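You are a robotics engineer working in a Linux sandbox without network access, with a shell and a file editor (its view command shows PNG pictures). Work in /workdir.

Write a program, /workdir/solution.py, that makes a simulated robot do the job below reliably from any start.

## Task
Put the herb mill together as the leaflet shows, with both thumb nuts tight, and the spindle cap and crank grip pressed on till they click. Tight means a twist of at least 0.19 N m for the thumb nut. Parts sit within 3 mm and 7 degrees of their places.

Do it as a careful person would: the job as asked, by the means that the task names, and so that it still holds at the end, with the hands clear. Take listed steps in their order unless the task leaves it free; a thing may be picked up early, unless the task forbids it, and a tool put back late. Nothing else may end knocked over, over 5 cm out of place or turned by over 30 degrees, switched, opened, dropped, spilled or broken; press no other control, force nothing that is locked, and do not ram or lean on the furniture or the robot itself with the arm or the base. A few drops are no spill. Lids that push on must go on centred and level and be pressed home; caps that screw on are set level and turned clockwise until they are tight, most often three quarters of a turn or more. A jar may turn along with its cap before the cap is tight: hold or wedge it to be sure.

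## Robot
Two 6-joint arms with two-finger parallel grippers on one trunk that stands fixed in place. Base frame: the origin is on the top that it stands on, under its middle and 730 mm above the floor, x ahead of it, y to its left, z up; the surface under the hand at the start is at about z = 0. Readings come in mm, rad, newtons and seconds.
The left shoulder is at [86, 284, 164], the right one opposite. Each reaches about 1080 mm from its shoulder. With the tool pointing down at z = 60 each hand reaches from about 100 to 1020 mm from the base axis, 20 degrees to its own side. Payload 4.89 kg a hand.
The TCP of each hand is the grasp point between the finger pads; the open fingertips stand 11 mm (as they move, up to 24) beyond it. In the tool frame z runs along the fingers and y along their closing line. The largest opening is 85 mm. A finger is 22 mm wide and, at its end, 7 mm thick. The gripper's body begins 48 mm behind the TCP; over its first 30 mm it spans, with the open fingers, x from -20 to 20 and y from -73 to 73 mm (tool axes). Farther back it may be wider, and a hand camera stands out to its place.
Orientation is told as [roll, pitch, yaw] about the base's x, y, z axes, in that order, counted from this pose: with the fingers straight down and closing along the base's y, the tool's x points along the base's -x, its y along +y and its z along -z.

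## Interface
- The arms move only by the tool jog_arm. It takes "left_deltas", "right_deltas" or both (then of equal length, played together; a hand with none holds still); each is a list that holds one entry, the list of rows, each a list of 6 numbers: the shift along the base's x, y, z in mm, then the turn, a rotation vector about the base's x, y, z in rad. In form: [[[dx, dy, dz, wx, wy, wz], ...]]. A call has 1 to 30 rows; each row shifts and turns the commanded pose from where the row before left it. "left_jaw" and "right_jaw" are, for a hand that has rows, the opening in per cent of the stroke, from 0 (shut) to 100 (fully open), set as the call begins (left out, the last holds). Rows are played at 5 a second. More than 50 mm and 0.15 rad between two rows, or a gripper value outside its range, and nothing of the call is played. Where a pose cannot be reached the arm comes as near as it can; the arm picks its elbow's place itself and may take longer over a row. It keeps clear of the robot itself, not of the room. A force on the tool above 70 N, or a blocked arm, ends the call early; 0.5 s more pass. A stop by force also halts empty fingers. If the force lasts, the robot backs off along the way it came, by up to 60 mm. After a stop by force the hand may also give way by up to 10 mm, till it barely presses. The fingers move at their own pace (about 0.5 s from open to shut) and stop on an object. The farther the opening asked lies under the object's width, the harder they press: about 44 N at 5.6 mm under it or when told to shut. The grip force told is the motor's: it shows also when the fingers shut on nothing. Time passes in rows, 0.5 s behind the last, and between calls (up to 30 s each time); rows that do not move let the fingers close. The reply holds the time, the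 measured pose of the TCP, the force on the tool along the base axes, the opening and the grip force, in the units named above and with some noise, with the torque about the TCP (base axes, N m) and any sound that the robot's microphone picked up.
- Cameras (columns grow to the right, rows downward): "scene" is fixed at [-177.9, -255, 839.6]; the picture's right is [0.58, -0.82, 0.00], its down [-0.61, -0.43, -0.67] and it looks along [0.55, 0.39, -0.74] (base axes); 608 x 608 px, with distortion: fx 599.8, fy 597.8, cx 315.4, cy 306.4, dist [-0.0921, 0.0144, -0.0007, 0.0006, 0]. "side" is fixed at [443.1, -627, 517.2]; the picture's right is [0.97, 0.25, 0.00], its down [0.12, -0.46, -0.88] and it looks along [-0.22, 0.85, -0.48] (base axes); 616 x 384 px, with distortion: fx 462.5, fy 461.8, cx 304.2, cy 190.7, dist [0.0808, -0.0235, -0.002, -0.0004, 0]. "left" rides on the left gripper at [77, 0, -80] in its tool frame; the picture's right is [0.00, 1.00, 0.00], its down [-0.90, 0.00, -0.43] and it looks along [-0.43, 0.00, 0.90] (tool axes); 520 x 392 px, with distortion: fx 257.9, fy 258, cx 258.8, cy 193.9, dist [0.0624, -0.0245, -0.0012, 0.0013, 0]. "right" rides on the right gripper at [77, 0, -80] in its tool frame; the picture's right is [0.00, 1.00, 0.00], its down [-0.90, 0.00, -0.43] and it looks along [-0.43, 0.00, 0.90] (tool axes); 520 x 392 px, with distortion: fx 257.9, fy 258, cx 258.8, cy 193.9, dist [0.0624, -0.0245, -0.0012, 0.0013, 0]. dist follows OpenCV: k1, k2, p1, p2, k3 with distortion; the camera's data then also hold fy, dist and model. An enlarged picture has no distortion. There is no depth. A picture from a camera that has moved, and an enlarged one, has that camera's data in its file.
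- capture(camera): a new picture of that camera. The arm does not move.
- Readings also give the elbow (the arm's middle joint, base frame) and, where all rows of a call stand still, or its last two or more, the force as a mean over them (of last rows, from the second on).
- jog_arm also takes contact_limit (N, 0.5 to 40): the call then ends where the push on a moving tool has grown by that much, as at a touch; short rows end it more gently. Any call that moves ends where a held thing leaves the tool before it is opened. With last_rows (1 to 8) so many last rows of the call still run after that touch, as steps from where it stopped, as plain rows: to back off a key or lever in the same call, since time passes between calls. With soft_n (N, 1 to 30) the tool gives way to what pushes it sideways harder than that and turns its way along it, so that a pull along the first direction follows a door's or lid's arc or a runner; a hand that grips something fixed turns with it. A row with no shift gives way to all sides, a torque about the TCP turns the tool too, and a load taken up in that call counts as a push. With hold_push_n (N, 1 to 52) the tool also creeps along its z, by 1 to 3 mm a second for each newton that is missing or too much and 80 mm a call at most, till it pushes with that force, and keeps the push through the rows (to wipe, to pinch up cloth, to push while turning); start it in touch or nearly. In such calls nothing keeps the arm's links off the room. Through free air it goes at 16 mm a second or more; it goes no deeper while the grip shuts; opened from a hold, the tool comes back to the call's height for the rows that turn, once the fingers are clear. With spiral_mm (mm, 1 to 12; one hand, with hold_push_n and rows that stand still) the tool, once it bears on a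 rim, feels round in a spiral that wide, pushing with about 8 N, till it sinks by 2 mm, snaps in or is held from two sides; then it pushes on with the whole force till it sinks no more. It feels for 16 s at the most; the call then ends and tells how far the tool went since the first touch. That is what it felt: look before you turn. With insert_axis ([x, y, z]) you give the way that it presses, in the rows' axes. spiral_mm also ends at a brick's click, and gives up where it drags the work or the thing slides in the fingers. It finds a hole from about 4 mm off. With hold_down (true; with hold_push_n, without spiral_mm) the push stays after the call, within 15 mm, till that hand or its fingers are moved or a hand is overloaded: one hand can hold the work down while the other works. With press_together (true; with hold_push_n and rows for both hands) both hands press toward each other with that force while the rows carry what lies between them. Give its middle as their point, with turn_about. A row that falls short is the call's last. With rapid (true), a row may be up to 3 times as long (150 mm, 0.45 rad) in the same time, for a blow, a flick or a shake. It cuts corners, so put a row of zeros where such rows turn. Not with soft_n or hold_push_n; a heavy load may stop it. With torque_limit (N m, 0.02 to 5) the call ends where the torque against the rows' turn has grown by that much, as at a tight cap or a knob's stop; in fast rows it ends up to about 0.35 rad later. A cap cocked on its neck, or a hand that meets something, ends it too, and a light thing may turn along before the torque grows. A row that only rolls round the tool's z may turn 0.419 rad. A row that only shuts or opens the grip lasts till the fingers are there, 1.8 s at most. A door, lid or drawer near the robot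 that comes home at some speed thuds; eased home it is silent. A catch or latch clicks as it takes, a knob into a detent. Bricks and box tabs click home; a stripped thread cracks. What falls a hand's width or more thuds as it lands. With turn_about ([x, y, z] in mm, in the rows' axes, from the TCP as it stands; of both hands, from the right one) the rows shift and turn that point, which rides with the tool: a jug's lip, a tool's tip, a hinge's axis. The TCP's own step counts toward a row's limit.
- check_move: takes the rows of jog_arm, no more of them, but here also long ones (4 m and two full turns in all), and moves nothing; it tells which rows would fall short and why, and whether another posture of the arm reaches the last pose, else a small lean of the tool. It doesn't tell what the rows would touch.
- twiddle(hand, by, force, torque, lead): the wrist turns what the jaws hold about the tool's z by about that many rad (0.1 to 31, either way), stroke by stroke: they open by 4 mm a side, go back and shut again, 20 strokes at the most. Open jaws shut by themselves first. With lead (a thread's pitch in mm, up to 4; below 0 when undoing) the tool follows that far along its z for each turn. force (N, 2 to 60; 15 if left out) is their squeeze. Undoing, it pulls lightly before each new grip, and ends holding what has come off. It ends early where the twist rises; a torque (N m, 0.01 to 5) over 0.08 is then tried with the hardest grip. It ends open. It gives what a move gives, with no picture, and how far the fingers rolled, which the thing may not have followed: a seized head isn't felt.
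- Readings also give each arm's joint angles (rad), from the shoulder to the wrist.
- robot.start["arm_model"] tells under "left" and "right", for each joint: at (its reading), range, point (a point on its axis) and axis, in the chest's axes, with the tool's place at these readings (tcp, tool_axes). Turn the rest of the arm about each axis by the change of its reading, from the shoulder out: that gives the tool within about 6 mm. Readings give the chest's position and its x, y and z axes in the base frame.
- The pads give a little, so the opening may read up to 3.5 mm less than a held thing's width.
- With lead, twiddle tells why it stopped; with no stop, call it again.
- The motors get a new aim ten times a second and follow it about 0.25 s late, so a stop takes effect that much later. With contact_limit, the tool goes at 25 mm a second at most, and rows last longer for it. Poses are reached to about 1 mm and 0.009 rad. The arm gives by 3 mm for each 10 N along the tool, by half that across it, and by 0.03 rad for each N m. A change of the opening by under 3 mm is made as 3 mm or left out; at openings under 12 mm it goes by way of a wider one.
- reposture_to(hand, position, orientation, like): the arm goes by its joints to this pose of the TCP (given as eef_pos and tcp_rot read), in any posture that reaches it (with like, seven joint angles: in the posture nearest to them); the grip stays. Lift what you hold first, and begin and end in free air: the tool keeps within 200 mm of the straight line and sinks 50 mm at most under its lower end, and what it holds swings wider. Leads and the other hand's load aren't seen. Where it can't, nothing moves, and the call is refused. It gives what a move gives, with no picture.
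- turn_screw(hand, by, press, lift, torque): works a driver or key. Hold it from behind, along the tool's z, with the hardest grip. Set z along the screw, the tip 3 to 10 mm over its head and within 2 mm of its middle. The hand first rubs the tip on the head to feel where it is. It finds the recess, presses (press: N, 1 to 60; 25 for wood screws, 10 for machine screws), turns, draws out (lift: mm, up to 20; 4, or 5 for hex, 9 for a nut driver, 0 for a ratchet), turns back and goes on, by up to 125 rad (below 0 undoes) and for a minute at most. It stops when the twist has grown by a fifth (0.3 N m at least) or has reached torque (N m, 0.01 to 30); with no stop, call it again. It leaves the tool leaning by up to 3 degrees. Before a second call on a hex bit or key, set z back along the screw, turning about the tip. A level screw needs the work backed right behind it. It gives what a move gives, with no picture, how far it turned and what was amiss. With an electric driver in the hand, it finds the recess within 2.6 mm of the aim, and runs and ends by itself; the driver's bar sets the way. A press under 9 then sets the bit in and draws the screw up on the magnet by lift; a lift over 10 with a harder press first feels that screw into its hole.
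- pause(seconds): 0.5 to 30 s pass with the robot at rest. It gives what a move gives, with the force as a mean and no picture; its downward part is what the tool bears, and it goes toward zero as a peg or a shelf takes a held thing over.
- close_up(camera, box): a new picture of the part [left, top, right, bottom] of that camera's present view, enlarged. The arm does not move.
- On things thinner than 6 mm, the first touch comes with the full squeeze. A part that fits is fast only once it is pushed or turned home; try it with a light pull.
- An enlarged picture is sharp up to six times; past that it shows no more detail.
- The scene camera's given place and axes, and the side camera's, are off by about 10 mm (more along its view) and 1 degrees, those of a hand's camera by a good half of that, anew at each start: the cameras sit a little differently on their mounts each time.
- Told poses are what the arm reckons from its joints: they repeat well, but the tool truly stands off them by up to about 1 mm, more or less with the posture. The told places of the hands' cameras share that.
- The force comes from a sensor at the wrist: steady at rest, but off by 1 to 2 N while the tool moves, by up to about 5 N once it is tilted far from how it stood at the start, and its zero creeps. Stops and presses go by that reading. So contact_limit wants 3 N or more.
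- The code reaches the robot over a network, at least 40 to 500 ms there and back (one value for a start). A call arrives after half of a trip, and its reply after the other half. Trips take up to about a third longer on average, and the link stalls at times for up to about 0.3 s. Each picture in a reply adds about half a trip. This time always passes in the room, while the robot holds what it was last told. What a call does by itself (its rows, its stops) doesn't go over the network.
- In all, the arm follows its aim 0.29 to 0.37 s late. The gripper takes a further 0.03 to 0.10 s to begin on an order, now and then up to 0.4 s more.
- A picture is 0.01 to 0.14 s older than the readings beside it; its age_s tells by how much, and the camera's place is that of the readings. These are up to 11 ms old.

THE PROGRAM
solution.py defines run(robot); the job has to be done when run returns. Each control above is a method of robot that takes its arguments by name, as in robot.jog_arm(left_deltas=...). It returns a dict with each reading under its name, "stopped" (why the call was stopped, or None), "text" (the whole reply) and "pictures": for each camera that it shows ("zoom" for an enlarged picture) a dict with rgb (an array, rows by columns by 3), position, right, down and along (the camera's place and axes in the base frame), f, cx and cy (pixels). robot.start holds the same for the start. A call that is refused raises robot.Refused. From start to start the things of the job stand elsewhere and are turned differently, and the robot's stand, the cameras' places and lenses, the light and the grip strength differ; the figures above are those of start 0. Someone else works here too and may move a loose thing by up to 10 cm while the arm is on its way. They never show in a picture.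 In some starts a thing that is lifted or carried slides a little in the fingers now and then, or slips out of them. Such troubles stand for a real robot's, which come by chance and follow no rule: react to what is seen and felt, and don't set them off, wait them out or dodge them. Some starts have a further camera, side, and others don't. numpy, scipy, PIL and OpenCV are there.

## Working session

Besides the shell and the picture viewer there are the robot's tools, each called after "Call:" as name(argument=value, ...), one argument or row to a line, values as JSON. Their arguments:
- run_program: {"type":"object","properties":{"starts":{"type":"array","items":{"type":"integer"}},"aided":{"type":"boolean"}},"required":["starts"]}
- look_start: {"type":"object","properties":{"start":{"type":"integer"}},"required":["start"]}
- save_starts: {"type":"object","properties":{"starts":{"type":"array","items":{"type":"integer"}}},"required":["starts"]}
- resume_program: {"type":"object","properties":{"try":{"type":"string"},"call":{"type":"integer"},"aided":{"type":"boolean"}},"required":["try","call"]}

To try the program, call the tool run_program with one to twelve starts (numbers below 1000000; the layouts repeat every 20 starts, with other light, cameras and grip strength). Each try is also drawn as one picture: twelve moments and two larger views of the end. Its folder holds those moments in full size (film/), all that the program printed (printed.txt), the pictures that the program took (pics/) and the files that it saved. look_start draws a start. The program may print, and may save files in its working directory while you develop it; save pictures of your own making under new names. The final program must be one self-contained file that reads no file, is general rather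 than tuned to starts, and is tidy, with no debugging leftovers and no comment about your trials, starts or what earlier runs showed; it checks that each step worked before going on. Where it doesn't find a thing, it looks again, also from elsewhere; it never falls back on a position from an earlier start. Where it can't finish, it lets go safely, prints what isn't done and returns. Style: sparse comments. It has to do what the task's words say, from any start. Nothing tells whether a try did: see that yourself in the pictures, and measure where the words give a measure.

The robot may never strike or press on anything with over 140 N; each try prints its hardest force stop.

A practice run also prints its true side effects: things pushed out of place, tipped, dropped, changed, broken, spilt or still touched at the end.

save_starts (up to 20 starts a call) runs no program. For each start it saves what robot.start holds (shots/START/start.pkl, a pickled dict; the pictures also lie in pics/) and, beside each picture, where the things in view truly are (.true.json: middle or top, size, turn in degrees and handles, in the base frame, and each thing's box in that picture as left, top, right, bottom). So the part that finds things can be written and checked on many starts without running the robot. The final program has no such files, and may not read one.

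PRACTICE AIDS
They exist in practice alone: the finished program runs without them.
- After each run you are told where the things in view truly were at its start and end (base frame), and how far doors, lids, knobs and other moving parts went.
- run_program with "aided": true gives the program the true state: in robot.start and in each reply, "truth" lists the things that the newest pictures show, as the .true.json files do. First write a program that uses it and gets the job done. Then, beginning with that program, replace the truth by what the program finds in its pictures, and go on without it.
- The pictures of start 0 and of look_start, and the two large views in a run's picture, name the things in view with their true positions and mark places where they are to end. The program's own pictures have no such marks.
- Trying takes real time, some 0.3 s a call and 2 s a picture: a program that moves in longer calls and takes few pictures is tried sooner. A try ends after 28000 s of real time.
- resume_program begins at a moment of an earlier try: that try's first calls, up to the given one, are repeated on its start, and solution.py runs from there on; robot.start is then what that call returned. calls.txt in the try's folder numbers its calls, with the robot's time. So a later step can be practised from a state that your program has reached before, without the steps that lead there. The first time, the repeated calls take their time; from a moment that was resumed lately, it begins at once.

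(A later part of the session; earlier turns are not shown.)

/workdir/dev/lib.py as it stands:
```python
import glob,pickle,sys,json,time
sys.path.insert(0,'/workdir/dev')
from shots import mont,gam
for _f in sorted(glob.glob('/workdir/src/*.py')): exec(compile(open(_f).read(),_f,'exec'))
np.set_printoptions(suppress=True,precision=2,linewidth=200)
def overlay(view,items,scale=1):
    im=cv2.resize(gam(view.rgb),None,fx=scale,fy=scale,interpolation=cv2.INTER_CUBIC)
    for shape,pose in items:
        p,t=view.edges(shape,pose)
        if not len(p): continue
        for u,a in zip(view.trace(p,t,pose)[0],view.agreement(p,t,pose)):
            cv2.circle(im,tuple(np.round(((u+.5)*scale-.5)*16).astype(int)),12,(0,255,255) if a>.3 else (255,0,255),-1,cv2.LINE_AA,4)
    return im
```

```bash
cd /workdir && cat src/e_hand.py src/f_survey.py
```

```text
# ---------------------------------------------------------------- moving a hand and looking with it

FLIP = frame(matrix=DOWN)
PICTURE, STROKE, PALM = np.array([520.0, 392.0]), 85.0, 48.0
CRUISE, RISES = 55.0, (0, 14, 30, 55, 80, 110, 145, 190)
STANCES = [(0, 0), (20, 0), (35, 0), (0, 0.25), (20, 0.25), (0, 0.5), (45, -0.25), (55, -0.5)]  # pitch, slant
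HUBS = list(product((230, 330, 430), range(-300, 301, 100), (130, 240)))


class Failed(Exception):
    """A step did not work."""


class NoWay(Failed):
    """The arm cannot get there."""


class Lost(Exception):
    """A thing was looked for everywhere, in vain."""


def told_pose(picture):
    axes = np.c_[picture["right"], picture["down"], picture["along"]]
    return frame(picture["position"], Rotation.from_matrix(axes).as_matrix())


def rows_between(poses):
    return [np.r_[b[:3, 3] - a[:3, 3], rotvec(b @ inv(a))].tolist() for a, b in zip(poses, poses[1:])]


def around(shape, pose, margin):
    """Points that enclose the shape at the pose, with a margin."""
    points = apply(pose, shape.points[::3])
    return (points[:, None] + margin * np.r_[np.eye(3), -np.eye(3)]).reshape(-1, 3)


class Hand:
    def __init__(self, robot, side, room):
        self.robot, self.side, self.room, self.other = robot, side, room, None
        self.arm = Arm(np.add(robot.start["arm_model"][side]["point"][0], robot.start["chest position"]))
        self.lens = robot.start["pictures"][side]
        self.load, self.grasp, self.grip, self.snapped = None, None, None, False
        self.read(robot.start)
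        self.aim, self.rests = self.pose, 3
        self.mount = self.told_mount = inv(self.pose) @ told_pose(self.lens)

    def read(self, reply):
        self.reply = reply
        self.pose = frame(reply[self.side + "_eef_pos"],
                          Rotation.from_euler("xyz", reply[self.side + "_tcp_rot"]).as_matrix() @ DOWN)
        self.opening = float(np.clip(reply[self.side + "_gripper_width"], 0, STROKE))
        self.twist = reply[self.side + "_moment"][2]
        self.snapped |= "snap" in reply["text"]
        if self.load:
            self.load.pose = self.pose @ self.grasp

    @property
    def yaw(self):
        return yaw_of(self.aim @ FLIP)

    @property
    def carried(self):
        return (self.load, self.grasp) if self.load else None

    def lose_aim(self):
        self.aim, self.rests = self.pose, 0

    def play(self, poses, opening=None, **options):
        """Runs through the poses, one row each; returns why it stopped early, if it did."""
        if opening is not None:
            options[self.side + "_jaw"] = float(np.clip(100 * opening / STROKE, 0, 100))
        for first in range(0, len(poses), 30):
            stretch = [self.aim, *poses[first:first + 30]]
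            self.read(self.robot.jog_arm(**{self.side + "_deltas": [rows_between(stretch)]}, **options))
            self.aim, stopped = stretch[-1], self.reply["stopped"]
            if stopped and "row's line" in stopped:
                way = unit(self.aim[:3, 3] - stretch[0][:3, 3])
                self.aim = shift(*way * (way @ (self.pose - self.aim)[:3, 3])) @ self.aim
            elif stopped or "hold_push_n" in options or "out of reach" in self.reply["text"]:
                self.lose_aim()
            if self.load and (self.opening < max(self.grip.width - 4.5, 1) or "left the tool" in (stopped or "")):
                part, self.load = self.load, None
                part.known, part.strayed = False, True
                raise Failed(f"the {part.kind} slipped out of the fingers")
            if stopped:
                return stopped
        return None

    def rest(self):
        """In free air the tool scatters about its commanded pose, so the mean of its stops tells that pose."""
        self.rests += 1
        gain = max(1 / self.rests, 0.15)
        self.aim = frame(self.aim[:3, 3] + gain * (self.pose - self.aim)[:3, 3],
                         rot(gain * rotvec(self.pose @ inv(self.aim))) @ self.aim[:3, :3])

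    def line(self, start, end, step=35.0):
        """Poses after start up to end, turning the way that the wrist's range allows."""
        first, last = yaw_of(start @ FLIP), yaw_of(end @ FLIP)
        swing = wrap(last - first)
        swing += 360 * np.round((np.diff(self.arm.solve(np.array([start, end]))[2])[0] - swing) / 360)
        lean, way = rotvec(turn(-last) @ end @ inv(start) @ turn(first)), end[:3, 3] - start[:3, 3]
        count = int(np.ceil(max(norm(way) / step, (np.radians(abs(swing)) + norm(lean)) / 0.14, 1)))
        share = np.arange(1, count + 1)[:, None] / count
        poses = np.tile(np.eye(4), (count, 1, 1))
        poses[:, :3, :3] = rot(np.radians(first + share * swing) * EZ) @ rot(share * lean)
        poses[:, :3, :3] = poses[:, :3, :3] @ (turn(-first) @ start)[:3, :3]
        poses[:, :3, 3] = start[:3, 3] + share * way
        return poses

    def move(self, pose, step=35.0, still=0, opening=None, **options):
        return self.play([*self.line(self.aim, pose, step), *[pose] * still], opening, **options)

    def set_opening(self, opening):
        self.play([self.aim] * 2, opening)

    def let_go(self, extra=12.0):
        self.load = None
        self.set_opening(self.opening + extra)

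    def balls(self):
        return np.r_[self.arm.solve(self.pose[None])[0][0], placed(self.pose, hand_balls(self.opening))]

    def slack(self, poses, opening, load=None, skip=(), margin=12.0):
        """Per pose, the mm to spare over the arm's limits and the margins kept from everything."""
        poses = np.array(poses)
        links, limits, _ = self.arm.solve(poses)
        hand = placed(poses, hand_balls(opening))
        gaps = [limits, 100 * (lowest(hand) + 1), lowest(links[:, 16:]) - 8, self.room.thing_gaps(links[:, 4:], skip) - 4]
        if load:
            hand = np.concatenate([hand, placed(poses @ load[1], load[0].shape.balls)], 1)
            skip = (*skip, load[0])
        moving = np.concatenate([links[:, 4:], hand], 1)
        gaps += [self.room.fixed_gaps(moving) - 6, gaps_between(moving, self.other.balls()) - 15,
                 gaps_between(hand, links[:, :7]) - 14, gaps_between(hand, links[:, 7:30]) - 5,
                 self.room.thing_gaps(hand, skip) - margin]
        return np.min(gaps, 0)

    def route(self, goal, opening, margin):
        """The easiest free way: straight up, across (by a hub if need be) and straight down; or None."""
        start, load = self.aim, self.carried
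        slack = partial(self.slack, opening=opening, load=load, margin=margin)
        floor, room = slack([start, goal], margin=0).clip(None, 0)
        if room < 0:
            return None
        columns = []
        for end, other in ((start, goal), (goal, start)):
            heights = np.unique([*RISES, max((other - end)[2, 3], 0)])
            column = np.array([raised(end, height) for height in heights])
            reached = np.minimum.accumulate(slack(column, margin=0)) >= floor - 1
            columns.append(list(column[reached & (slack(column) >= floor - 1)]))
        midway = self.line(start, goal)
        hubs = np.array([frame(hub, midway[len(midway) // 2][:3, :3]) for hub in HUBS])
        hubs, checked = list(hubs[slack(hubs) > 15]), {}
        body = np.r_[hand_balls(opening), placed(load[1], load[0].shape.balls)] if load else hand_balls(opening)
        cruise = CRUISE * (norm((goal - start)[:2, 3]) > 100)
        too_low = {id(pose): max(cruise - lowest(placed(pose, body)), 0) for pose in sum(columns, hubs)}

        def effort(way):
            length = norm(np.diff([pose[:3, 3] for pose in way], axis=0)).sum()
            return length + sum(60 + 12 * too_low[id(pose)] for pose in way[1:-1])

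        def is_free(a, b, leaving):
            if (id(a), id(b)) not in checked:
                across = np.r_[[a], self.line(a, b)]
                least = np.minimum(floor - 1 + 2 * np.arange(len(across)), 0) * leaving
                checked[id(a), id(b)] = (np.abs(np.diff(self.arm.solve(across)[2])).max() < 60
                                         and np.all(slack(across) >= least))
            return checked[id(a), id(b)]

        ways = [[start, up, *via, down, goal] for up, down in product(*columns) for via in [(), *zip(hubs)]]
        for way in sorted(ways, key=effort)[:600]:
            if all(is_free(a, b, a is way[1]) for a, b in zip(way[1:-2], way[2:-1])):
                legs = [[*self.line(a, b), b] for a, b in zip(way, way[1:]) if np.abs(a - b).max() > 1e-3]
                return [pose for leg in legs for pose in leg] or [goal]
        return None

    def way_to(self, goal, opening, beyond=()):
        """A route from here that the robot itself also accepts, the poses beyond it included."""
        path = self.route(goal, opening, 12) or self.route(goal, opening, 5)
        if path:
            coarse = [self.aim, *path[::-(1 + len(path) // 27)][::-1], *beyond]
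            if "fall short" not in self.robot.check_move(**{self.side + "_deltas": [rows_between(coarse)]})["text"]:
                return path
        return None

    def follow(self, path, opening=None):
        stopped = self.play([*path, path[-1]], opening)
        if stopped or norm((self.pose - path[-1])[:3, 3]) > 8:
            self.lose_aim()
            raise Failed(f"the {self.side} hand did not get through")
        self.rest()

    def travel(self, poses, opening=None):
        """Travels to the first of the poses that has room about it and a free way to it; returns its index."""
        width, tries = self.opening if opening is None else opening, 0
        for first in range(0, len(poses), 40):
            for index in first + np.flatnonzero(self.slack(poses[first:first + 40], width, self.carried, margin=2) > 0):
                path, tries = self.way_to(poses[index], width), tries + 1
                if path:
                    self.follow(path, opening)
                    return index
                if tries == 40:
                    break
        raise NoWay(f"the {self.side} hand has no free way")

    def settle(self, goal):
        """Comes to a pose in free air as closely as the joints' steps allow."""
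        for _ in range(3):
            if self.rests > 2 and norm((self.pose - goal)[:3, 3]) < 0.65 and norm(rotvec(self.pose @ inv(goal))) < 0.006:
                break
            self.move(goal, 12.0, still=1)
            self.rest()

    def rise(self, least=0.0):
        """Goes straight up until hand and load are clear of everything on the table."""
        heights = np.arange(least, 160, 8.0)
        poses = np.array([raised(self.aim, height) for height in heights])
        if self.load:
            balls = placed(poses, np.r_[hand_balls(self.opening), placed(self.grasp, self.load.shape.balls)])
        else:
            balls = placed(poses, np.concatenate([hand_balls(width) for width in np.linspace(0, STROKE, 5)]))
        clear = (self.room.thing_gaps(balls, (self.load,)) > 6) & (lowest(balls) > 20)
        if self.move(poses[np.argmax(clear) if clear.any() else -1], 15.0, still=1):
            raise Failed(f"the {self.side} hand is held back")
        self.rest()

    def free_roll(self, way, opening, skip):
        """By how many degrees the hand can roll where it stands, anticlockwise (1) or clockwise (-1)."""
        poses = [self.aim @ turn(-way * angle) for angle in range(10, 350, 10)]
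        return 10 * int(np.argmax(self.slack(poses, opening, skip=skip, margin=3) < 0))

    def zoom(self, box):
        return self.robot.close_up(camera=self.side, box=[float(edge) for edge in box])["pictures"]["zoom"]

    def camera_at(self, position, yaw, pitch=0.0):
        """The tool pose that puts the hand's camera at this position."""
        return tool_pose(position, yaw, pitch) @ shift(*-self.mount[:3, 3])

    def calibrate(self):
        """Finds how the camera truly sits on the hand, from where it sees the open finger pads."""
        self.play([self.aim] * 3, STROKE)
        pads, told = np.eye(4), self.told_mount
        for box, span in (((0, 0, *PICTURE), 28), ((70, 170, 450, 392), 2)):
            view = View(self.zoom(box), told)
            pads, quality = locate(pads_shape(85.2), [view], pads, [span] * 3 + [0] * 3, [12, 12, 12, 2, 2, 2])
        self.mount = inv(pads) @ told
        return quality

    def view(self, box, skip=()):
        """An enlarged view; all known things but the skipped ones may block it."""
        picture = self.zoom(box)
        tool = told_pose(picture) @ inv(self.told_mount)
        blockers = [(thing.pose, thing.shape) for thing in self.room.things if thing.known and thing not in skip]
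        return View(picture, tool @ self.mount, [(tool, fingers_shape(self.opening)), *blockers])

    def panorama(self):
        """The whole field of view in four enlarged, overlapping views."""
        return [self.view(np.r_[PICTURE * (x, y), PICTURE * (x + 0.54, y + 0.54)]) for x in (0, 0.46) for y in (0, 0.46)]

    def pixels(self, pose, points):
        local = apply(inv(pose @ self.mount), points)
        return local[:, :2] / np.maximum(local[:, 2:], 1) * self.lens["f"] + (self.lens["cx"], self.lens["cy"])

    def look(self, points, skip=()):
        """An enlarged view that takes in the points."""
        pixels = self.pixels(self.pose, points)
        half = PICTURE * np.clip((np.ptp(pixels, axis=0) / PICTURE).max(), 1 / 6, 1) / 2
        middle = np.clip((pixels.min(0) + pixels.max(0)) / 2, half, PICTURE - half)
        return self.view(np.r_[middle - half, middle + half], skip)

    def go_and_see(self, points, distance, slant=0.0, yaw=None, insist=1.0):
        """Takes the camera to where it sees the points, as near to the distance, slant and yaw as may be."""
        yaw = self.yaw if yaw is None else yaw
        top = np.r_[(points.min(0) + points.max(0))[:2] / 2, points[:, 2].max()]
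        points, poses, efforts = points[::1 + len(points) // 60], [], []
        for further, (pitch, lean), swing in product((0, 45, 110), STANCES, range(-180, 180, 20)):
            eye = top + (distance + further) * (EZ - (slant + lean) * turn(yaw + swing)[:3, 0])
            pose = self.camera_at(eye, yaw + swing, pitch)
            pixels = self.pixels(pose, points)
            unseen = np.any((pixels < 8) | (pixels > PICTURE - 8), 1)
            unseen |= (pixels[:, 1] > 250) & (np.abs(pixels[:, 0] - 260) > 95)
            efforts.append(further / 60 + 3 * abs(lean) + pitch / 40 + insist * abs(swing) / 150 + 12 * unseen.mean())
            poses.append(pose)
        room = self.slack(poses, self.opening if self.load else STROKE, self.carried, margin=0)
        self.travel(np.array(poses)[np.argsort(efforts - np.minimum(room, 16) / 3)], None if self.load else STROKE)
        self.play([self.aim])


# ---------------------------------------------------------------- finding things

SYMMETRY = {"housing": 360, "stand": 90, "spindle": 90, "drawer": 360, "hopper": 180, "crank": 360, "packet": 180,
            "cone": 30}


class Look(NamedTuple):
    rim: float      # height of the clearest rim
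    period: int     # turn after which that rim repeats; 0 if it is round
    count: int
    sure: float     # match that leaves no doubt in a view of the whole table
    least: float    # match that a close view must reach
    falls: tuple = ()  # tilts at which it may come to rest after a fall


LOOKS = {
    "housing": Look(66, 180, 1, 0.55, 0.5),
    "hopper": Look(42, 180, 1, 0.55, 0.5),
    "ring": Look(30, 0, 1, 0.7, 0.55, (90,)),
    "crank": Look(11.9, 0, 1, 0.74, 0.55),
    "drawer": Look(31, 180, 1, 0.71, 0.55),
    "stand": Look(30, 90, 1, 0.69, 0.5),
    "packet": Look(20, 180, 3, 0.86, 0.86),
    "nut": Look(22, 0, 2, 0.74, 0.45, (90, 180)),
    "cone": Look(20, 0, 1, 0.72, 0.5, (120, 180)),
    "cap": Look(12, 0, 1, 0.76, 0.5, (90, 180)),
    "spring": Look(10.5, 0, 1, 0.8, 0.45, (90,)),
    "grip": Look(29, 0, 1, 0.65, 0.4, (90, 76)),
    "spindle": Look(4, 180, 1, 1.0, 0.45, (90,)),
}


def overhead(view, height, low, high):
    """The picture as a map (1 mm a pixel) of the level plane at that height, and where the map is valid."""
    lens = np.array([[view.focal, 0, view.centre[0]], [0, view.focal, view.centre[1]], [0, 0, 1]])
    warp = lens @ (inv(view.pose) @ shift(*low, height))[:3, [0, 1, 3]]
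    size, flags = tuple(np.subtract(high, low).astype(int)), cv2.INTER_LINEAR | cv2.WARP_INVERSE_MAP
    return (cv2.warpPerspective(view.image, warp, size, flags=flags, borderMode=cv2.BORDER_REPLICATE),
            cv2.warpPerspective(view.clear, warp, size, flags=flags) > 0.9)


def table_ends(view):
    """How far the wooden top is seen to reach, ahead and to the left."""
    image, valid = overhead(view, 0.0, (0, 0), (1000, 1000))
    warmth = np.clip(100 * np.log((image[..., 0] + 6) / (image[..., 2] + 6)) + 50, 0, 255).astype(np.uint8)
    level = cv2.threshold(warmth[valid], 0, 255, cv2.THRESH_OTSU)[0]
    wood = cv2.morphologyEx((valid & (warmth > level)).astype(np.uint8), cv2.MORPH_OPEN, np.ones((17, 17)))
    _, labels, sizes, _ = cv2.connectedComponentsWithStats(wood)
    ys, xs = np.nonzero(labels == 1 + np.argmax(sizes[1:, cv2.CC_STAT_AREA]))
    return float(np.sort(xs)[-400]), float(np.sort(ys)[-1000])


def find_leaflet(views, far_wall):
    shape = leaflet_shape()
    fits = [locate(shape, views, flat(far_wall - 200, y), [70, 90, 0, 0, 0, 10], [70, 90, 8, 0, 1, 10])
            for y in (-80, 80, 240)]
    pose, quality = max(fits, key=lambda fit: fit[1])
    return flat(*pose[:2, 3], yaw_of(pose)), quality


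def edge_map(views, height, low, high):
    """The views' edges laid on one level plane; only edges at that height coincide."""
    sums = np.zeros((*np.subtract(high, low).astype(int)[::-1], 3), np.float32)
    for view in views:
        image, valid = overhead(view, height, low, high)
        x, y, width, depth = cv2.boundingRect(valid.astype(np.uint8))
        part = np.s_[y:y + depth, x:x + width]
        if min(width, depth) > 3:
            sums[part] += np.dstack([edge_field(image[part], view.grain)[0], valid[part]]) * valid[part][..., None]
    return cv2.GaussianBlur(sums[..., :2] / np.maximum(sums[..., 2:], 1), (0, 0), 0.8)


def template(kind):
    """The edges that show best from above, about their middle, and the thing's pose that goes with them."""
    height, period, shape = *LOOKS[kind][:2], SHAPES[kind]
    if kind == "spindle":
        sides = Shape().line((-54, -4, 4), (54, -4, 4)).line((-54, 4, 4), (54, 4, 4))
        return sides.points, sides.tangents, shape.grounded(turn(90, EY))
    if not period:
        shape = turned([], [(radius, z) for radius, z, x in shape.rims if not x], 1.2)
    rim = np.abs(shape.points[:, 2] - height) < 0.25
    points = shape.points[rim]
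    rest = shift(*-np.round((points.min(0) + points.max(0))[:2] / 2))
    return apply(rest, points), shape.tangents[rim], rest


def sightings(kind, views, low, high):
    """Places and poses at which this kind of thing seems to show, the likeliest first."""
    height, period, points, tangents, rest = *LOOKS[kind][:2], *template(kind)
    cell = 2 if period else 1
    field = cv2.resize(edge_map(views, height, low, high), None, fx=1 / cell, fy=1 / cell, interpolation=cv2.INTER_AREA)
    half, best, yaws = int(norm(points[:, :2]).max() / cell) + 2, 0.0, 0
    for yaw in range(0, period or 1, 4):
        at, along = np.rint(apply(turn(yaw), points) / cell).astype(int) + half, apply(turn(yaw), tangents)
        kernel = np.zeros((2, 2 * half + 1, 2 * half + 1), np.float32)
        kernel[:, at[:, 1], at[:, 0]] = along[:, 1] ** 2 - along[:, 0] ** 2, -2 * along[:, 0] * along[:, 1]
        score = sum(cv2.filter2D(field[..., k], -1, kernel[k], borderType=cv2.BORDER_CONSTANT) for k in (0, 1))
        best, yaws = np.maximum(best, score), np.where(score > best, yaw, yaws)
    rows, columns = np.nonzero((best > 0) & (best >= cv2.dilate(best, np.ones((15, 15)))))
    for index in np.argsort(-best[rows, columns])[:300]:
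        place, yaw = np.add(low, (cell * columns[index], cell * rows[index])), yaws[rows[index], columns[index]]
        yield place, [flat(*place, yaw + more) @ rest for more in range(0, SYMMETRY.get(kind, 1), 180)]


def candidates(kind, views, low, high, is_free):
    """Fits (pose, quality) of the kind in free places of the table, the best first."""
    fits, spans = [], [6, 6, 0, 0, 0, 4] if LOOKS[kind].period else [3, 3, 0, 0, 0, min(SYMMETRY.get(kind, 0) / 2, 100)]
    for place, guesses in sightings(kind, views, low, high):
        near = [view for view in views if view.inside(view.pixels((*place, 10)), -120)]
        if near and is_free(place):
            fits.append(max((locate(SHAPES[kind], near, pose, spans) for pose in guesses), key=lambda fit: fit[1]))
        if len(fits) == LOOKS[kind].count + 3:
            break
    return sorted(fits, key=lambda fit: -fit[1])


def fallen_fits(thing, view):
    """Fits of the thing where it is, in each of the ways in which it can come to rest."""
    place, fits = thing.middle[:2], []
    for tilt in (0,) * (thing.kind != "spindle") + LOOKS[thing.kind].falls:
        swing = 15 * (tilt % 180 > 0 or thing.kind == "cone")
        for yaw in range(0, 360 if tilt % 180 else 1, 30):
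            guess = flat(*place, yaw) @ thing.shape.grounded(turn(tilt, EY)) if tilt else flat(*place)
            fits.append(locate(thing.shape, [view], guess, [8, 8, 0, 0, 0, swing], axes=flat(*place)))
    return fits
```

```bash
cd /workdir && cat src/a_geom.py src/c_vision.py src/d_room.py; cat dev/log.py dev/fits.py
```

```text
"""Assembles the herb mill. Lengths are in mm; poses are 4 x 4 matrices in the base frame."""
from contextlib import contextmanager, suppress
from functools import cached_property, partial
from itertools import islice, product
from typing import NamedTuple

import cv2
import numpy as np
from scipy.spatial.transform import Rotation

# ---------------------------------------------------------------- geometry

EX, EY, EZ = np.eye(3)
DOWN = np.diag([-1.0, 1.0, -1.0])
CORNERS = np.array([(x, y, z) for x in (-1, 1) for y in (-1, 1) for z in (-1, 1)], float)


def rot(vector):
    return Rotation.from_rotvec(vector).as_matrix()


def rotvec(matrix):
    return Rotation.from_matrix(matrix[:3, :3]).as_rotvec()


def frame(position=(0, 0, 0), matrix=np.eye(3)):
    pose = np.eye(4)
    pose[:3, :3], pose[:3, 3] = matrix, position
    return pose


def shift(x=0.0, y=0.0, z=0.0):
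    return frame((x, y, z))


def turn(degrees, axis=EZ):
    return frame(matrix=rot(np.radians(degrees) * axis))


def flat(x, y, yaw=0.0, z=0.0):
    return shift(x, y, z) @ turn(yaw)


def raised(pose, height):
    return shift(z=height) @ pose


def inv(pose):
    return frame(-pose[:3, :3].T @ pose[:3, 3], pose[:3, :3].T)


def apply(pose, points):
    return np.asarray(points, float) @ pose[:3, :3].T + pose[:3, 3]


def yaw_of(pose):
    return np.degrees(np.arctan2(pose[1, 0] - pose[0, 1], pose[0, 0] + pose[1, 1]))


def tilt_of(pose):
    return np.degrees(np.arccos(np.clip(pose[2, 2], -1, 1)))


def level(pose):
    return flat(*pose[:2, 3], yaw_of(pose), pose[2, 3])


def wrap(angle, period=360.0):
    return (angle + period / 2) % period - period / 2


def norm(vectors):
    return np.linalg.norm(vectors, axis=-1)


def unit(vectors):
    return vectors / np.maximum(norm(vectors), 1e-9)[..., None]


def spokes(count):
    angles = np.arange(count) * 2 * np.pi / count
    return np.c_[np.cos(angles), np.sin(angles), np.zeros(count)]


# ---------------------------------------------------------------- fitting shapes to pictures


class View:
    """An undistorted picture, its camera's pose, and what may block its sight, the fingers first."""

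    def __init__(self, picture, pose, blockers=()):
        self.rgb, self.pose, self.blockers = picture["rgb"], pose, list(blockers)
        self.focal, self.centre = picture["f"], np.array([picture["cx"], picture["cy"]])
        self.size = np.array(self.rgb.shape[1::-1])
        self.image = cv2.GaussianBlur(self.rgb.astype(np.float32), (0, 0), 0.9)
        self.field, self.grain = edge_field(self.image)
        self.blurred = {0: self.field}

    def pixels(self, points):
        local = apply(inv(self.pose), points)
        return local[..., :2] / np.maximum(local[..., 2:], 1.0) * self.focal + self.centre

    def inside(self, pixels, border=3):
        return np.all((pixels > border) & (pixels < self.size - 1 - border), -1)

    def blocked(self, points):
        hidden = np.zeros(len(points), bool)
        for pose, shape in self.blockers:
            hidden |= shape.hides(apply(inv(pose), points), apply(inv(pose), self.pose[:3, 3]))
        return hidden

    @cached_property
    def clear(self):
        """A mask of the picture that is 0 where the fingers are."""
        pose, fingers = self.blockers[0]
        mask = np.ones(self.rgb.shape[:2], np.float32)
        for *centre, hx, hy, hz, _ in fingers.blocks:
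            corners = apply(pose, centre + CORNERS * (hx, hy, hz))
            cv2.fillConvexPoly(mask, cv2.convexHull(self.pixels(corners).astype(np.int32)), 0)
        return mask

    def edges(self, shape, pose):
        points, tangents = shape.outline(apply(inv(pose), self.pose[:3, 3]))
        placed = apply(pose, points)
        seen = self.inside(self.pixels(placed)) & ~self.blocked(placed)
        return points[seen], tangents[seen]

    def trace(self, points, tangents, poses):
        """Pixels and edge directions for a stack of poses."""
        local = inv(self.pose) @ poses
        at = points @ local[..., :3, :3].swapaxes(-1, -2) + local[..., None, :3, 3]
        along = tangents @ local[..., :3, :3].swapaxes(-1, -2)
        ray = at[..., :2] / np.maximum(at[..., 2:], 1.0)
        return ray * self.focal + self.centre, unit(along[..., :2] - ray * along[..., 2:])

    def agreement(self, points, tangents, poses, blur=0):
        """Per pose and point: 1 where the picture has an edge that runs the same way."""
        if blur not in self.blurred:
            self.blurred[blur] = cv2.GaussianBlur(self.field, (0, 0), blur)
        pixels, along = self.trace(points, tangents, poses)
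        at = np.clip(np.rint(pixels), 0, self.size - 1).astype(int)
        field = self.blurred[blur][at[..., 1], at[..., 0]]
        ax, ay = along[..., 0], along[..., 1]
        return (field[..., 0] * (ay * ay - ax * ax) - field[..., 1] * 2 * ax * ay) * self.inside(pixels)

    def nearest_edges(self, points, tangents, pose, reach):
        """Lines (normal, offset) of the picture's edges next to the points, and which were found."""
        pixels, along = self.trace(points, tangents, pose)
        normals = np.c_[-along[:, 1], along[:, 0]]
        steps = np.arange(-reach - 1.0, reach + 1.1, 0.5)
        profile = 0.0
        for aside in (-1.5, 0.0, 1.5):
            at = (pixels + aside * along)[:, None] + normals[:, None] * steps[:, None]
            profile += cv2.remap(self.image, at.astype(np.float32), None, cv2.INTER_LINEAR,
                                 borderMode=cv2.BORDER_REPLICATE) / 3
        slope = norm(profile[:, 2:] - profile[:, :-2])
        before, peak, after, steps = slope[:, :-2], slope[:, 1:-1], slope[:, 2:], steps[2:-2]
        merit = np.sqrt(peak) * np.exp(-(steps / reach) ** 2)
        merit *= (peak >= after) & (peak > before) & (peak > 0.8 * self.grain)
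        best = np.arange(len(points)), merit.argmax(1)
        bend = np.minimum(before[best] - 2 * peak[best] + after[best], -1e-6)
        offsets = steps[best[1]] + 0.25 * (before[best] - after[best]) / bend
        return normals, np.sum(pixels * normals, 1) + offsets, merit[best] > 0


def edge_field(image, grain=None):
    """Edge direction as a doubled angle, with a length that saturates above the picture's grain."""
    gx, gy = (cv2.Sobel(image, cv2.CV_32F, *order, scale=1 / 8) for order in ((1, 0), (0, 1)))
    xx, yy, xy = (gx * gx).sum(2), (gy * gy).sum(2), (gx * gy).sum(2)
    grain = grain or max(2.2 * float(np.sqrt(np.percentile((xx + yy)[::3, ::3], 35))), 1.5)
    return np.dstack([xx - yy, 2 * xy]) / (xx + yy + grain ** 2)[..., None], grain


def nudged(pose, sixes, axes):
    """The pose, shifted (mm) and turned (degrees) along and about the given axes by each row of six."""
    moves = np.tile(np.eye(4), (len(sixes), 1, 1))
    moves[:, :3, :3], moves[:, :3, 3] = rot(np.radians(sixes[:, 3:])), sixes[:, :3]
    return axes @ moves @ inv(axes) @ pose


def search(shape, views, guess, spans, axes):
    """Coarse-to-fine search for the best-matching poses within the spans (mm and degrees)."""
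    sights = [(view, *view.edges(shape, guess)) for view in views]
    sights = [(view, p[::1 + len(p) // 260], t[::1 + len(p) // 260]) for view, p, t in sights if len(p)]
    if not sights:
        return np.zeros((1, 6))
    probes = nudged(guess, np.r_[np.zeros((1, 6)), np.eye(6)], axes)
    traces = [view.trace(p, t, probes)[0] for view, p, t in sights]
    gain = np.max([norm(trace[1:] - trace[0]).mean(1) for trace in traces], 0) + 1e-6
    cell = 2
    while np.prod(2 * np.rint(spans * gain / cell) + 1) > 5000:
        cell *= 2
    counts = np.rint(spans * gain / cell)
    grid = np.stack(np.meshgrid(*[np.arange(-n, n + 1) for n in counts]), -1).reshape(-1, 6) * cell / gain
    around = np.stack(np.meshgrid(*[[-1, 0, 1] if span else [0] for span in spans]), -1).reshape(-1, 6)
    while True:
        poses = nudged(guess, grid, axes)
        score = sum(view.agreement(p, t, poses, 0.55 * cell if cell > 1 else 0).sum(1) for view, p, t in sights)
        best = []
        for index in np.argsort(-score)[:400]:
            if all(np.abs((grid[index] - other) * gain).max() > 1.5 * cell for other in best):
                best.append(grid[index])
                if len(best) == (3 if cell == 1 else min(24, 2500 // len(around))):
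                    break
        if cell == 1:
            return np.array(best)
        cell //= 2
        grid = (np.array(best)[:, None] + around * cell / gain).reshape(-1, 6)
        grid = grid[np.all(np.abs(grid) <= spans + 2 * cell / gain, 1)]


def refine(shape, views, guess, six, sigmas, axes):
    """Robust least squares on the nearest edges; sigmas say how far each freedom may stray."""
    free = np.flatnonzero(sigmas)
    six = six.copy()
    for reach in (3.0, 2.5, 2.0, 2.0):
        pose, sights = nudged(guess, six[None], axes)[0], []
        for view in views:
            points, tangents = view.edges(shape, pose)
            if len(points):
                normals, offsets, found = view.nearest_edges(points, tangents, pose, reach)
                sights.append((view, points[found], tangents[found], normals[found], offsets[found]))
        for _ in range(3 if sights else 0):
            poses = nudged(guess, np.r_[[six], six + 0.01 * np.eye(6)[free]], axes)
            errors = np.hstack([np.sum(view.trace(p, t, poses)[0] * n, -1) - d for view, p, t, n, d in sights])
            slopes, weights = (errors[1:] - errors[0]) / 0.01, 0.3 / (1 + (errors[0] * 3 / reach) ** 2)
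            prior = sigmas[free] ** -2.0
            six[free] -= np.linalg.solve((slopes * weights) @ slopes.T + np.diag(prior),
                                         (slopes * weights) @ errors[0] + prior * six[free])
    return nudged(guess, six[None], axes)[0]


def match(shape, views, pose):
    """How well the pictures bear out the shape at this pose: about 0 for not at all, 1 at best."""
    scores = np.concatenate([view.agreement(*view.edges(shape, pose), pose) for view in views])
    return float(scores.sum() / max(len(scores), 25))


def locate(shape, views, guess, spans, sigmas=None, axes=None):
    """The best pose near the guess, and its match."""
    spans, axes = np.array(spans, float), level(guess) if axes is None else axes
    sigmas = spans if sigmas is None else np.array(sigmas, float)
    poses = [refine(shape, views, guess, six, sigmas, axes) for six in search(shape, views, guess, spans, axes)]
    scores = [match(shape, views, pose) for pose in poses]
    return poses[int(np.argmax(scores))], max(scores)


# ---------------------------------------------------------------- the room and what the arms must avoid

UPPER_ARM, FOREARM, WRIST_OFFSET, WRIST_LINK, TOOL_LENGTH = 425.0, 392.0, 134.0, 100.0, 242.0


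class Thing:
    def __init__(self, kind, pose, known=True):
        self.kind, self.shape, self.pose = kind, SHAPES[kind], pose
        self.known, self.strayed, self.fitted, self.fast = known, False, False, False

    @property
    def upright(self):
        return tilt_of(self.pose) < 20

    @property
    def middle(self):
        return apply(self.pose, (0, 0, self.shape.height / 2))

    def gaps(self, points):
        blocks = np.array(self.shape.blocks)
        out = np.abs(apply(inv(self.pose), points)[:, None] - blocks[:, :3]) - blocks[:, 3:6]
        aside = norm(np.maximum(out[..., :2], 0)) + np.minimum(out[..., :2].max(-1), 0) - blocks[:, 6]
        both = np.stack([aside, out[..., 2]], -1)
        return (norm(np.maximum(both, 0)) + np.minimum(both.max(-1), 0)).min(1)


def string(start, end, radius, count):
    """Spheres in a row; start and end may be stacks of points."""
    share = np.linspace(0, 1, count)[:, None]
    centres = np.asarray(start, float)[..., None, :] * (1 - share) + np.asarray(end, float)[..., None, :] * share
    return np.concatenate([centres, np.full((*centres.shape[:-1], 1), radius)], -1)


def gaps_between(balls, others):
    apart = np.sum(balls[..., :3] ** 2, -1)[..., None] + np.sum(others[..., :3] ** 2, -1)[..., None, :]
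    apart -= 2 * balls[..., :3] @ others[..., :3].swapaxes(-1, -2)
    return (np.sqrt(np.maximum(apart, 0)) - balls[..., 3:] - others[..., None, :, 3]).min((-1, -2))


def placed(poses, balls):
    centres = balls[:, :3] @ poses[..., :3, :3].swapaxes(-1, -2) + poses[..., None, :3, 3]
    return np.concatenate([centres, np.broadcast_to(balls[:, 3:], (*centres.shape[:-1], 1))], -1)


def lowest(balls):
    return (balls[..., 2] - balls[..., 3]).min(-1)


def hand_balls(opening):
    tip, face = fingertip(opening), opening / 2
    balls = [(0, 0, -100, 41), (0, 0, -130, 42), (79, 0, -88, 23), (52, 0, -104, 20), (-44, 0, -94, 23),
             (-44, 0, -118, 23)]
    for side in (-1, 1):
        for x in (-1, 1):
            balls += [(6 * x, side * (face + 3.3), tip - 5.5, 5), (5 * x, side * (face + 6), tip - 14, 7),
                      (5 * x, side * (face + 6), tip - 27, 8), (11 * x, side * (face + 9), tip - 45, 9),
                      (11 * x, side * (face / 2 + 11), tip / 2 - 61, 9)]
        knuckle, elbow = np.array([0, side * (face + 24), tip - 50]), np.array([0, side * 59, -66 - face / 2])
        balls += [(*knuckle, 11), (*(knuckle + elbow) / 2, 12), (*elbow, 13), (0, side * 30, -82, 20)]
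    return np.array(balls, float)


MOUNTING, POLE = Thing("mount", np.eye(4)), string((-10, 0, 130), (-270, 0, 850), 30, 28)


class Room:
    def __init__(self):
        self.left_wall, self.far_wall, self.leaflet, self.things = None, None, None, []

    def fixed_gaps(self, balls):
        """Distances of spheres from the walls, the leaflet, the neighbouring work and the trunk; least per pose."""
        centres, radii = balls[..., :3], balls[..., 3]
        x, y, z = np.moveaxis(apply(inv(self.leaflet), centres), -1, 0)
        face = np.maximum(z * np.cos(LEAFLET_LEAN) - x * np.sin(LEAFLET_LEAN), z - LEAFLET_TOP)
        beside = np.abs(y) - LEAFLET_HALF
        neighbour = ((centres - (self.far_wall - 135, self.left_wall - 865, 305)) * (-1, 1, 1)).max(-1)
        gaps = np.min([np.where((face > 0) & (beside > 0), np.hypot(face, beside), np.maximum(face, beside)), neighbour,
                       self.left_wall - centres[..., 1], self.far_wall - centres[..., 0]], 0)
        near = norm(centres - (0, 0, 80)) < 220
        gaps[near] = np.minimum(gaps[near], MOUNTING.gaps(centres[near]))
        return np.minimum((gaps - radii).min(-1), gaps_between(balls, POLE))

    def thing_gaps(self, balls, skip=()):
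        gaps = np.full(balls.shape[:-1], 100.0)
        low = balls[..., 2] - balls[..., 3] < 230
        for thing in self.things:
            near = low & (norm(balls[..., :2] - thing.pose[:2, 3]) < 160 + balls[..., 3])
            if thing.known and thing not in skip and near.any():
                gaps[near] = np.minimum(gaps[near], thing.gaps(balls[near][:, :3]) - balls[near][:, 3])
        return gaps.min(-1)

    @contextmanager
    def supposing(self, things):
        """Plans for a while as if these were the things on the table."""
        actual, self.things = self.things, things
        try:
            yield
        finally:
            self.things = actual


class Arm:
    """Closed-form kinematics; the left arm is worked as the mirror image of the right one."""

    def __init__(self, shoulder):
        self.shoulder = np.array(shoulder, float)
        self.base, self.mirror = self.shoulder[:2], np.array([1, -np.sign(shoulder[1]), 1])

    def solve(self, poses):
        """For a stack of tool poses: link spheres, slack to the limits (mm), and the unwrapped yaw."""
        tool_x, tool_z = poses[:, :3, 0] * self.mirror, poses[:, :3, 2] * self.mirror
        wrist = (poses[:, :3, 3] - self.shoulder) * self.mirror - TOOL_LENGTH * tool_z
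        radius = np.maximum(norm(wrist[:, :2]), WRIST_OFFSET)
        swing = np.arctan2(wrist[:, 1], wrist[:, 0]) - np.arcsin(WRIST_OFFSET / radius)
        out = np.c_[np.cos(swing), np.sin(swing), 0 * swing]
        side = np.cross(EZ, out)
        link = unit(np.cross(tool_z, side))
        knee = wrist - WRIST_LINK * link - WRIST_OFFSET * side
        ahead, span = np.sum(knee * out, 1), norm(knee)
        lean = np.arctan2(ahead, knee[:, 2]) - np.arccos(
            np.clip((UPPER_ARM ** 2 + span ** 2 - FOREARM ** 2) / (2 * UPPER_ARM * span), -1, 1))
        elbow = UPPER_ARM * (np.sin(lean)[:, None] * out + np.cos(lean)[:, None] * EZ)
        roll = np.arctan2(np.sum(np.cross(tool_x, link) * tool_z, 1), -np.sum(tool_x * link, 1))
        origin = 0 * wrist
        links = np.concatenate([
            string(origin - 130 * EZ, origin, 66, 4), string(60 * side, 150 * side, 66, 3),
            string(138 * side + 0.15 * elbow, 138 * side + elbow, 52, 9),
            string(elbow + 150 * side, elbow + 10 * side, 64, 4),
            string(elbow + 7 * side, knee + 7 * side, 44, 10), string(knee - 18 * side, knee + 134 * side, 50, 4),
            string(wrist - 120 * link, wrist, 46, 3), string(wrist - 25 * tool_z, wrist + 75 * tool_z, 48, 3)], 1)
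        slack = np.min([radius - 165, 805 - span, span - 158, 500 * (2.95 - np.abs(roll)), 500 * (lean + 1.5),
                        300 * (norm(np.cross(tool_z, side)) - 0.35), gaps_between(links[:, -6:], links[:, :14])], 0)
        links[..., :3] = links[..., :3] * self.mirror + self.shoulder
        return links, slack, np.degrees(swing - roll) * self.mirror[1]


def tool_pose(position, yaw, pitch=0.0):
    """Fingers down; a positive pitch leans the hand away from its camera's side."""
    return frame(position) @ turn(yaw) @ turn(pitch, EY) @ frame(matrix=DOWN)




# ---- dev logging
import pickle, time, sys, traceback
np.set_printoptions(suppress=True, precision=1, linewidth=220)
KINDS = {'leaflet': 'leaflet', 'mill housing': 'housing', 'catch drawer': 'drawer', 'spindle stand': 'stand', 'spindle': 'spindle', 'burr spring': 'spring', 'cone burr': 'cone', 'ring burr': 'ring', 'hopper': 'hopper', 'thumb nut': 'nut', 'crank': 'crank', 'spindle cap': 'cap', 'crank grip': 'grip'}
KNOWN = ('clock', 'left_', 'right_', 'chest', 'left joints', 'right joints', 'hardest press', 'stops so far')
LOG = open('log.txt', 'w'); SHOTS = []; NAMES = {id(v): k for k, v in SHAPES.items()}
def log(*a): print(*a, file=LOG, flush=True)
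def six(p): return np.r_[p[:3, 3], np.degrees(rotvec(p))]
def callers(n=2, k=3):
    out = []; f = sys._getframe(n)
    while f and len(out) < k:
        if f.f_code.co_name not in ('play', 'move', '<lambda>', '<genexpr>', '<listcomp>', 'wrapped', 'once', 'attempt', 'zoom', 'view'): out.append(f.f_code.co_name)
        f = f.f_back
    return '<'.join(out)
class Proxy:
    def __init__(s, robot):
        s._r = robot; s.n = 0; s.start = robot.start; s.Refused = robot.Refused; s.seen = {}; s.t = 0
    def __getattr__(s, name):
        f = getattr(s._r, name)
        def call(**k):
            s.n += 1
            try: r = f(**k)
            except s.Refused as e: log(f'#{s.n} REFUSED {name} {e} {callers()}'); raise
            x = ' | '.join(x for x in r['text'].split('\n') if x.strip() and not x.startswith(KNOWN)).replace('the force on the tool changed by as much as was asked; the commanded pose now lies on the row\'s line, as far along as the tool got', 'TOUCH')
            if name in ('jog_arm', 'twiddle'):
                h = 'right' if 'right_deltas' in k else 'left'; s.t = r['clock']
                o = {a: b for a, b in k.items() if 'deltas' not in a and a not in ('hand', 'insert_axis')}
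                log(f"#{s.n} t{r['clock']:.0f} {callers()} {h[0]} {np.array(r[h + '_eef_pos'])} {np.degrees(r[h + '_tcp_rot']).round()} w{r[h + '_gripper_width']} g{r[h + '_grip_force']:.0f} F{np.array(r[h + '_ft_force']).round()} {'M%.2f' % r[h + '_moment'][2] if 'tighten' in callers() else ''} {' '.join(f'{a}={b:.3g}' for a, b in o.items())} {x[:330]}")
            elif name == 'check_move' and 'fall short' in x: log(f'#{s.n} CHECK {callers()} {x[:200]}')
            for o in r.get('truth') or ():
                if o['name'] in KINDS and o['name'] != 'thumb nut' or o['name'] == 'thumb nut':
                    now = (tuple(o['centre']), o.get('yaw'), o.get('tilt'))
                    old = s.seen.setdefault(o['name'], [])
                    if not any(norm(np.subtract(now[0], p[0])) < 1.9 and abs(wrap((now[1] or 0) - (p[1] or 0))) < 3 and abs((now[2] or 0) - (p[2] or 0)) < 3 for p in old):
                        old.append(now); log(f"      TRUTH {KINDS[o['name']]} {o['centre']} yaw {o.get('yaw')} tilt {o.get('tilt')} z {o.get('foot_top_z')}")
            return r
        return call
_locate = locate
def locate(shape, views, guess, spans, sigmas=None, axes=None):
    pose, q = _locate(shape, views, guess, spans, sigmas, axes)
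    who = callers(2, 2)
    if not who.startswith(('candidates', 'find_leaflet', 'calibrate', 'fallen_fits')):
        kind = NAMES.get(id(shape), '?'); d = six(inv(guess) @ pose)
        log(f"   fit{len(SHOTS)} {who} {kind} q{q:.2f} d{d} at {pose[:3, 3]} yaw {yaw_of(pose):.1f}")
        SHOTS.append(dict(tag=f'{who} {kind} q{q:.2f}', kind=kind, pose=pose, guess=guess, spans=spans, sigmas=sigmas, axes=axes, views=[pack(v) for v in views]))
    return pose, q
def pack(v):
    if not hasattr(v, 'packed'): v.packed = dict(jpg=cv2.imencode('.jpg', v.rgb, [1, 97])[1], f=v.focal, cx=v.centre[0], cy=v.centre[1], pose=v.pose, blockers=[(p, NAMES.get(id(s)) or s.blocks[0][1]) for p, s in v.blockers])
    return v.packed
_candidates = candidates
def candidates(kind, views, low, high, is_free):
    fits = _candidates(kind, views, low, high, is_free)
    log(f'   candidates {kind} fit{len(SHOTS)}', ' '.join(f'{q:.2f}@{p[0, 3]:.0f},{p[1, 3]:.0f}' for p, q in fits[:4]))
    SHOTS.append(dict(tag='candidates ' + kind, kind=kind, pose=fits[0][0] if fits else np.eye(4), low=low, high=high, views=[pack(v) for v in views]))
    return fits
_fallen_fits = fallen_fits
def fallen_fits(thing, view):
    fits = _fallen_fits(thing, view); best = sorted(fits, key=lambda f: -f[1])
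    log(f'   fit{len(SHOTS)} fallen {thing.kind}', ' '.join(f'{q:.2f}@{p[0, 3]:.0f},{p[1, 3]:.0f},t{tilt_of(p):.0f},y{yaw_of(p):.0f}' for p, q in best[:4]))
    SHOTS.append(dict(tag=f'fallen {thing.kind} q{best[0][1]:.2f}', kind=thing.kind, pose=best[0][0], guess=thing.pose, views=[pack(view)]))
    return fits
def traced(cls, *names):
    for name in names:
        def make(f, name):
            def wrapped(self, *a, **k):
                log(f"== {name} {getattr(a[0], 'kind', '') if a else ''}")
                try: r = f(self, *a, **k)
                except Failed as e: log(f'!! {name}: {e}'); raise
                except Exception: log(traceback.format_exc()); raise
                if name == 'survey': log('   room', six(self.room.leaflet), self.room.far_wall, self.room.left_wall)
                if name in ('is_seated', 'choose_site'): log('   ->', r if name == 'is_seated' else six(inv(self.housing.pose) @ r))
                return r
            return wrapped
        setattr(cls, name, make(getattr(cls, name), name))
traced(Assembly, 'survey', 'sweep', 'pinch', 'clear_site', 'choose_site', 'bring_out', 'slide_housing', 'set_down', 'slip_on', 'slide_in', 'screw_on', 'press_on', 'pinch_on', 'is_seated', 'stand_clear', 'stand_up', 'point_crank')
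_run = run
def run(robot):
    t = time.time(); robot = Proxy(robot)
    try: _run(robot)
    except Exception: log(traceback.format_exc()); raise
    finally:
        pickle.dump(SHOTS, open('fits.pkl', 'wb')); log('real', round(time.time() - t), 'cpu', round(time.process_time()))
"""python3 dev/fits.py RUN ncols scale idx... : fitted outlines of logged fits"""
from lib import *
def fits(run): return pickle.load(open(run+'/fits.pkl','rb'))
def unpack(p):
    bl=[(P,SHAPES[k] if isinstance(k,str) else fingers_shape(2*(abs(k)-3.7))) for P,k in p['blockers']]
    return View(dict(p,rgb=cv2.imdecode(p['jpg'],1)),p['pose'],bl)
if __name__=='__main__':
    S=fits(sys.argv[1]);ims=[];lab=[]
    for a in sys.argv[4:]:
        raw=a.endswith('r');s=S[int(a.rstrip('r'))]
        for p in s['views']: ims.append(overlay(unpack(p),[] if raw else [(SHAPES[s['kind']],s['pose'])]));lab.append(a+' '+s['tag'])
    mont(ims,int(sys.argv[2]),'/workdir/v/m.png',lab,float(sys.argv[3]))
```

```bash
cd /workdir && grep -n "fit3[0-9] \|fit4[0-9] \|DROP" runs/038_start16/log.txt | cut -c1-200; python3 dev/fits.py runs/038_start16 2 1.0 31 35 39 43
```

```text
64:#### DROP nut 90
69:   fit30 take<lift nut q0.62 d[-1.3 -1.3  0.   0.   0.   0. ] at [207.9 -28.4   0. ] yaw 0.0
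74:   fit31 check_hold<lift nut q0.22 d[-0.5 -0.5  0.4  0.   0.   0. ] at [208.5 -27.2  40.3] yaw 0.0
75:   fit32 check_hold<lift nut q0.32 d[ 0.  -0.3 10.8  0.   0.   0. ] at [209.1 -27.   40.7] yaw 0.0
84:#### DROP cap 90
87:   fit33 inspect<see cap q0.92 d[-1.8 -0.6  0.   0.   0.   0. ] at [ 166.7 -135.1    0. ] yaw 0.0
89:   fit34 take<lift cap q0.87 d[-1.5  0.7  0.   0.   0.   0. ] at [ 165.2 -134.4    0. ] yaw 0.0
98:   fit35 check_hold<lift cap q0.19 d[-0.5  0.1  0.1  0.   0.  -0. ] at [ 165.7 -135.    40. ] yaw 0.0
99:   fit36 check_hold<lift cap q0.20 d[ 0.  -0.1 10.3  0.   0.  -0. ] at [ 166.3 -135.2   40.2] yaw 0.0
108:#### DROP grip 90
111:   fit37 inspect<see grip q0.80 d[-1.8 -0.7  0.   0.   0.   0. ] at [ 393.7 -119.8    0. ] yaw 0.0
113:   fit38 take<lift grip q0.48 d[-1.   0.4  0.   0.   0.   0. ] at [ 392.8 -119.4    0. ] yaw 0.0
122:   fit39 check_hold<lift grip q0.09 d[-0.5  0.4  0.3  0.   0.   0. ] at [ 393.9 -119.4   39.5] yaw -0.0
123:   fit40 check_hold<lift grip q0.13 d[ 0.2 -0.2 10.6  0.   0.   0. ] at [ 394.6 -119.9   39.8] yaw -0.0
132:#### DROP cone 90
137:   fit41 inspect<see cone q0.89 d[-2.   0.   0.   0.   0.  -0.9] at [375.4 378.5   0. ] yaw 9.3
139:   fit42 take<lift cone q0.67 d[-0.3 -0.   0.   0.   0.   0.2] at [375.1 378.4   0. ] yaw 9.5
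148:   fit43 check_hold<lift cone q0.15 d[ 1.3 -0.3 -0.   0.  -0.   1. ] at [376.5 378.5  38.4] yaw 10.3
149:   fit44 check_hold<lift cone q0.22 d[ 0.1 -0.2 10.7  0.  -0.   0.1] at [375.3 378.4  39.1] yaw 9.5
158:#### DROP spring 90
161:   fit45 inspect<see spring q0.79 d[-2.2  0.6  0.   0.   0.   0. ] at [176.4  43.2   0. ] yaw 0.0
163:   fit46 take<lift spring q0.72 d[0.2 2.6 0.  0.  0.  0. ] at [176.5  45.9   0. ] yaw 0.0
172:   fit47 check_hold<lift spring q0.15 d[-0.  0.  0. -0.  0. -0.] at [175.6  43.6  38.2] yaw -0.0
173:   fit48 check_hold<lift spring q0.55 d[-0.   0.  12.6 -0.   0.  -0. ] at [175.6  43.6  40.8] yaw -0.0
176:#### DROP ring 90
180:   fit49 inspect<see ring q0.99 d[-2.2  0.8  0.   0.   0.   0. ] at [302.7 377.7   0. ] yaw 0.0
245:#### DROP spindle 90
```

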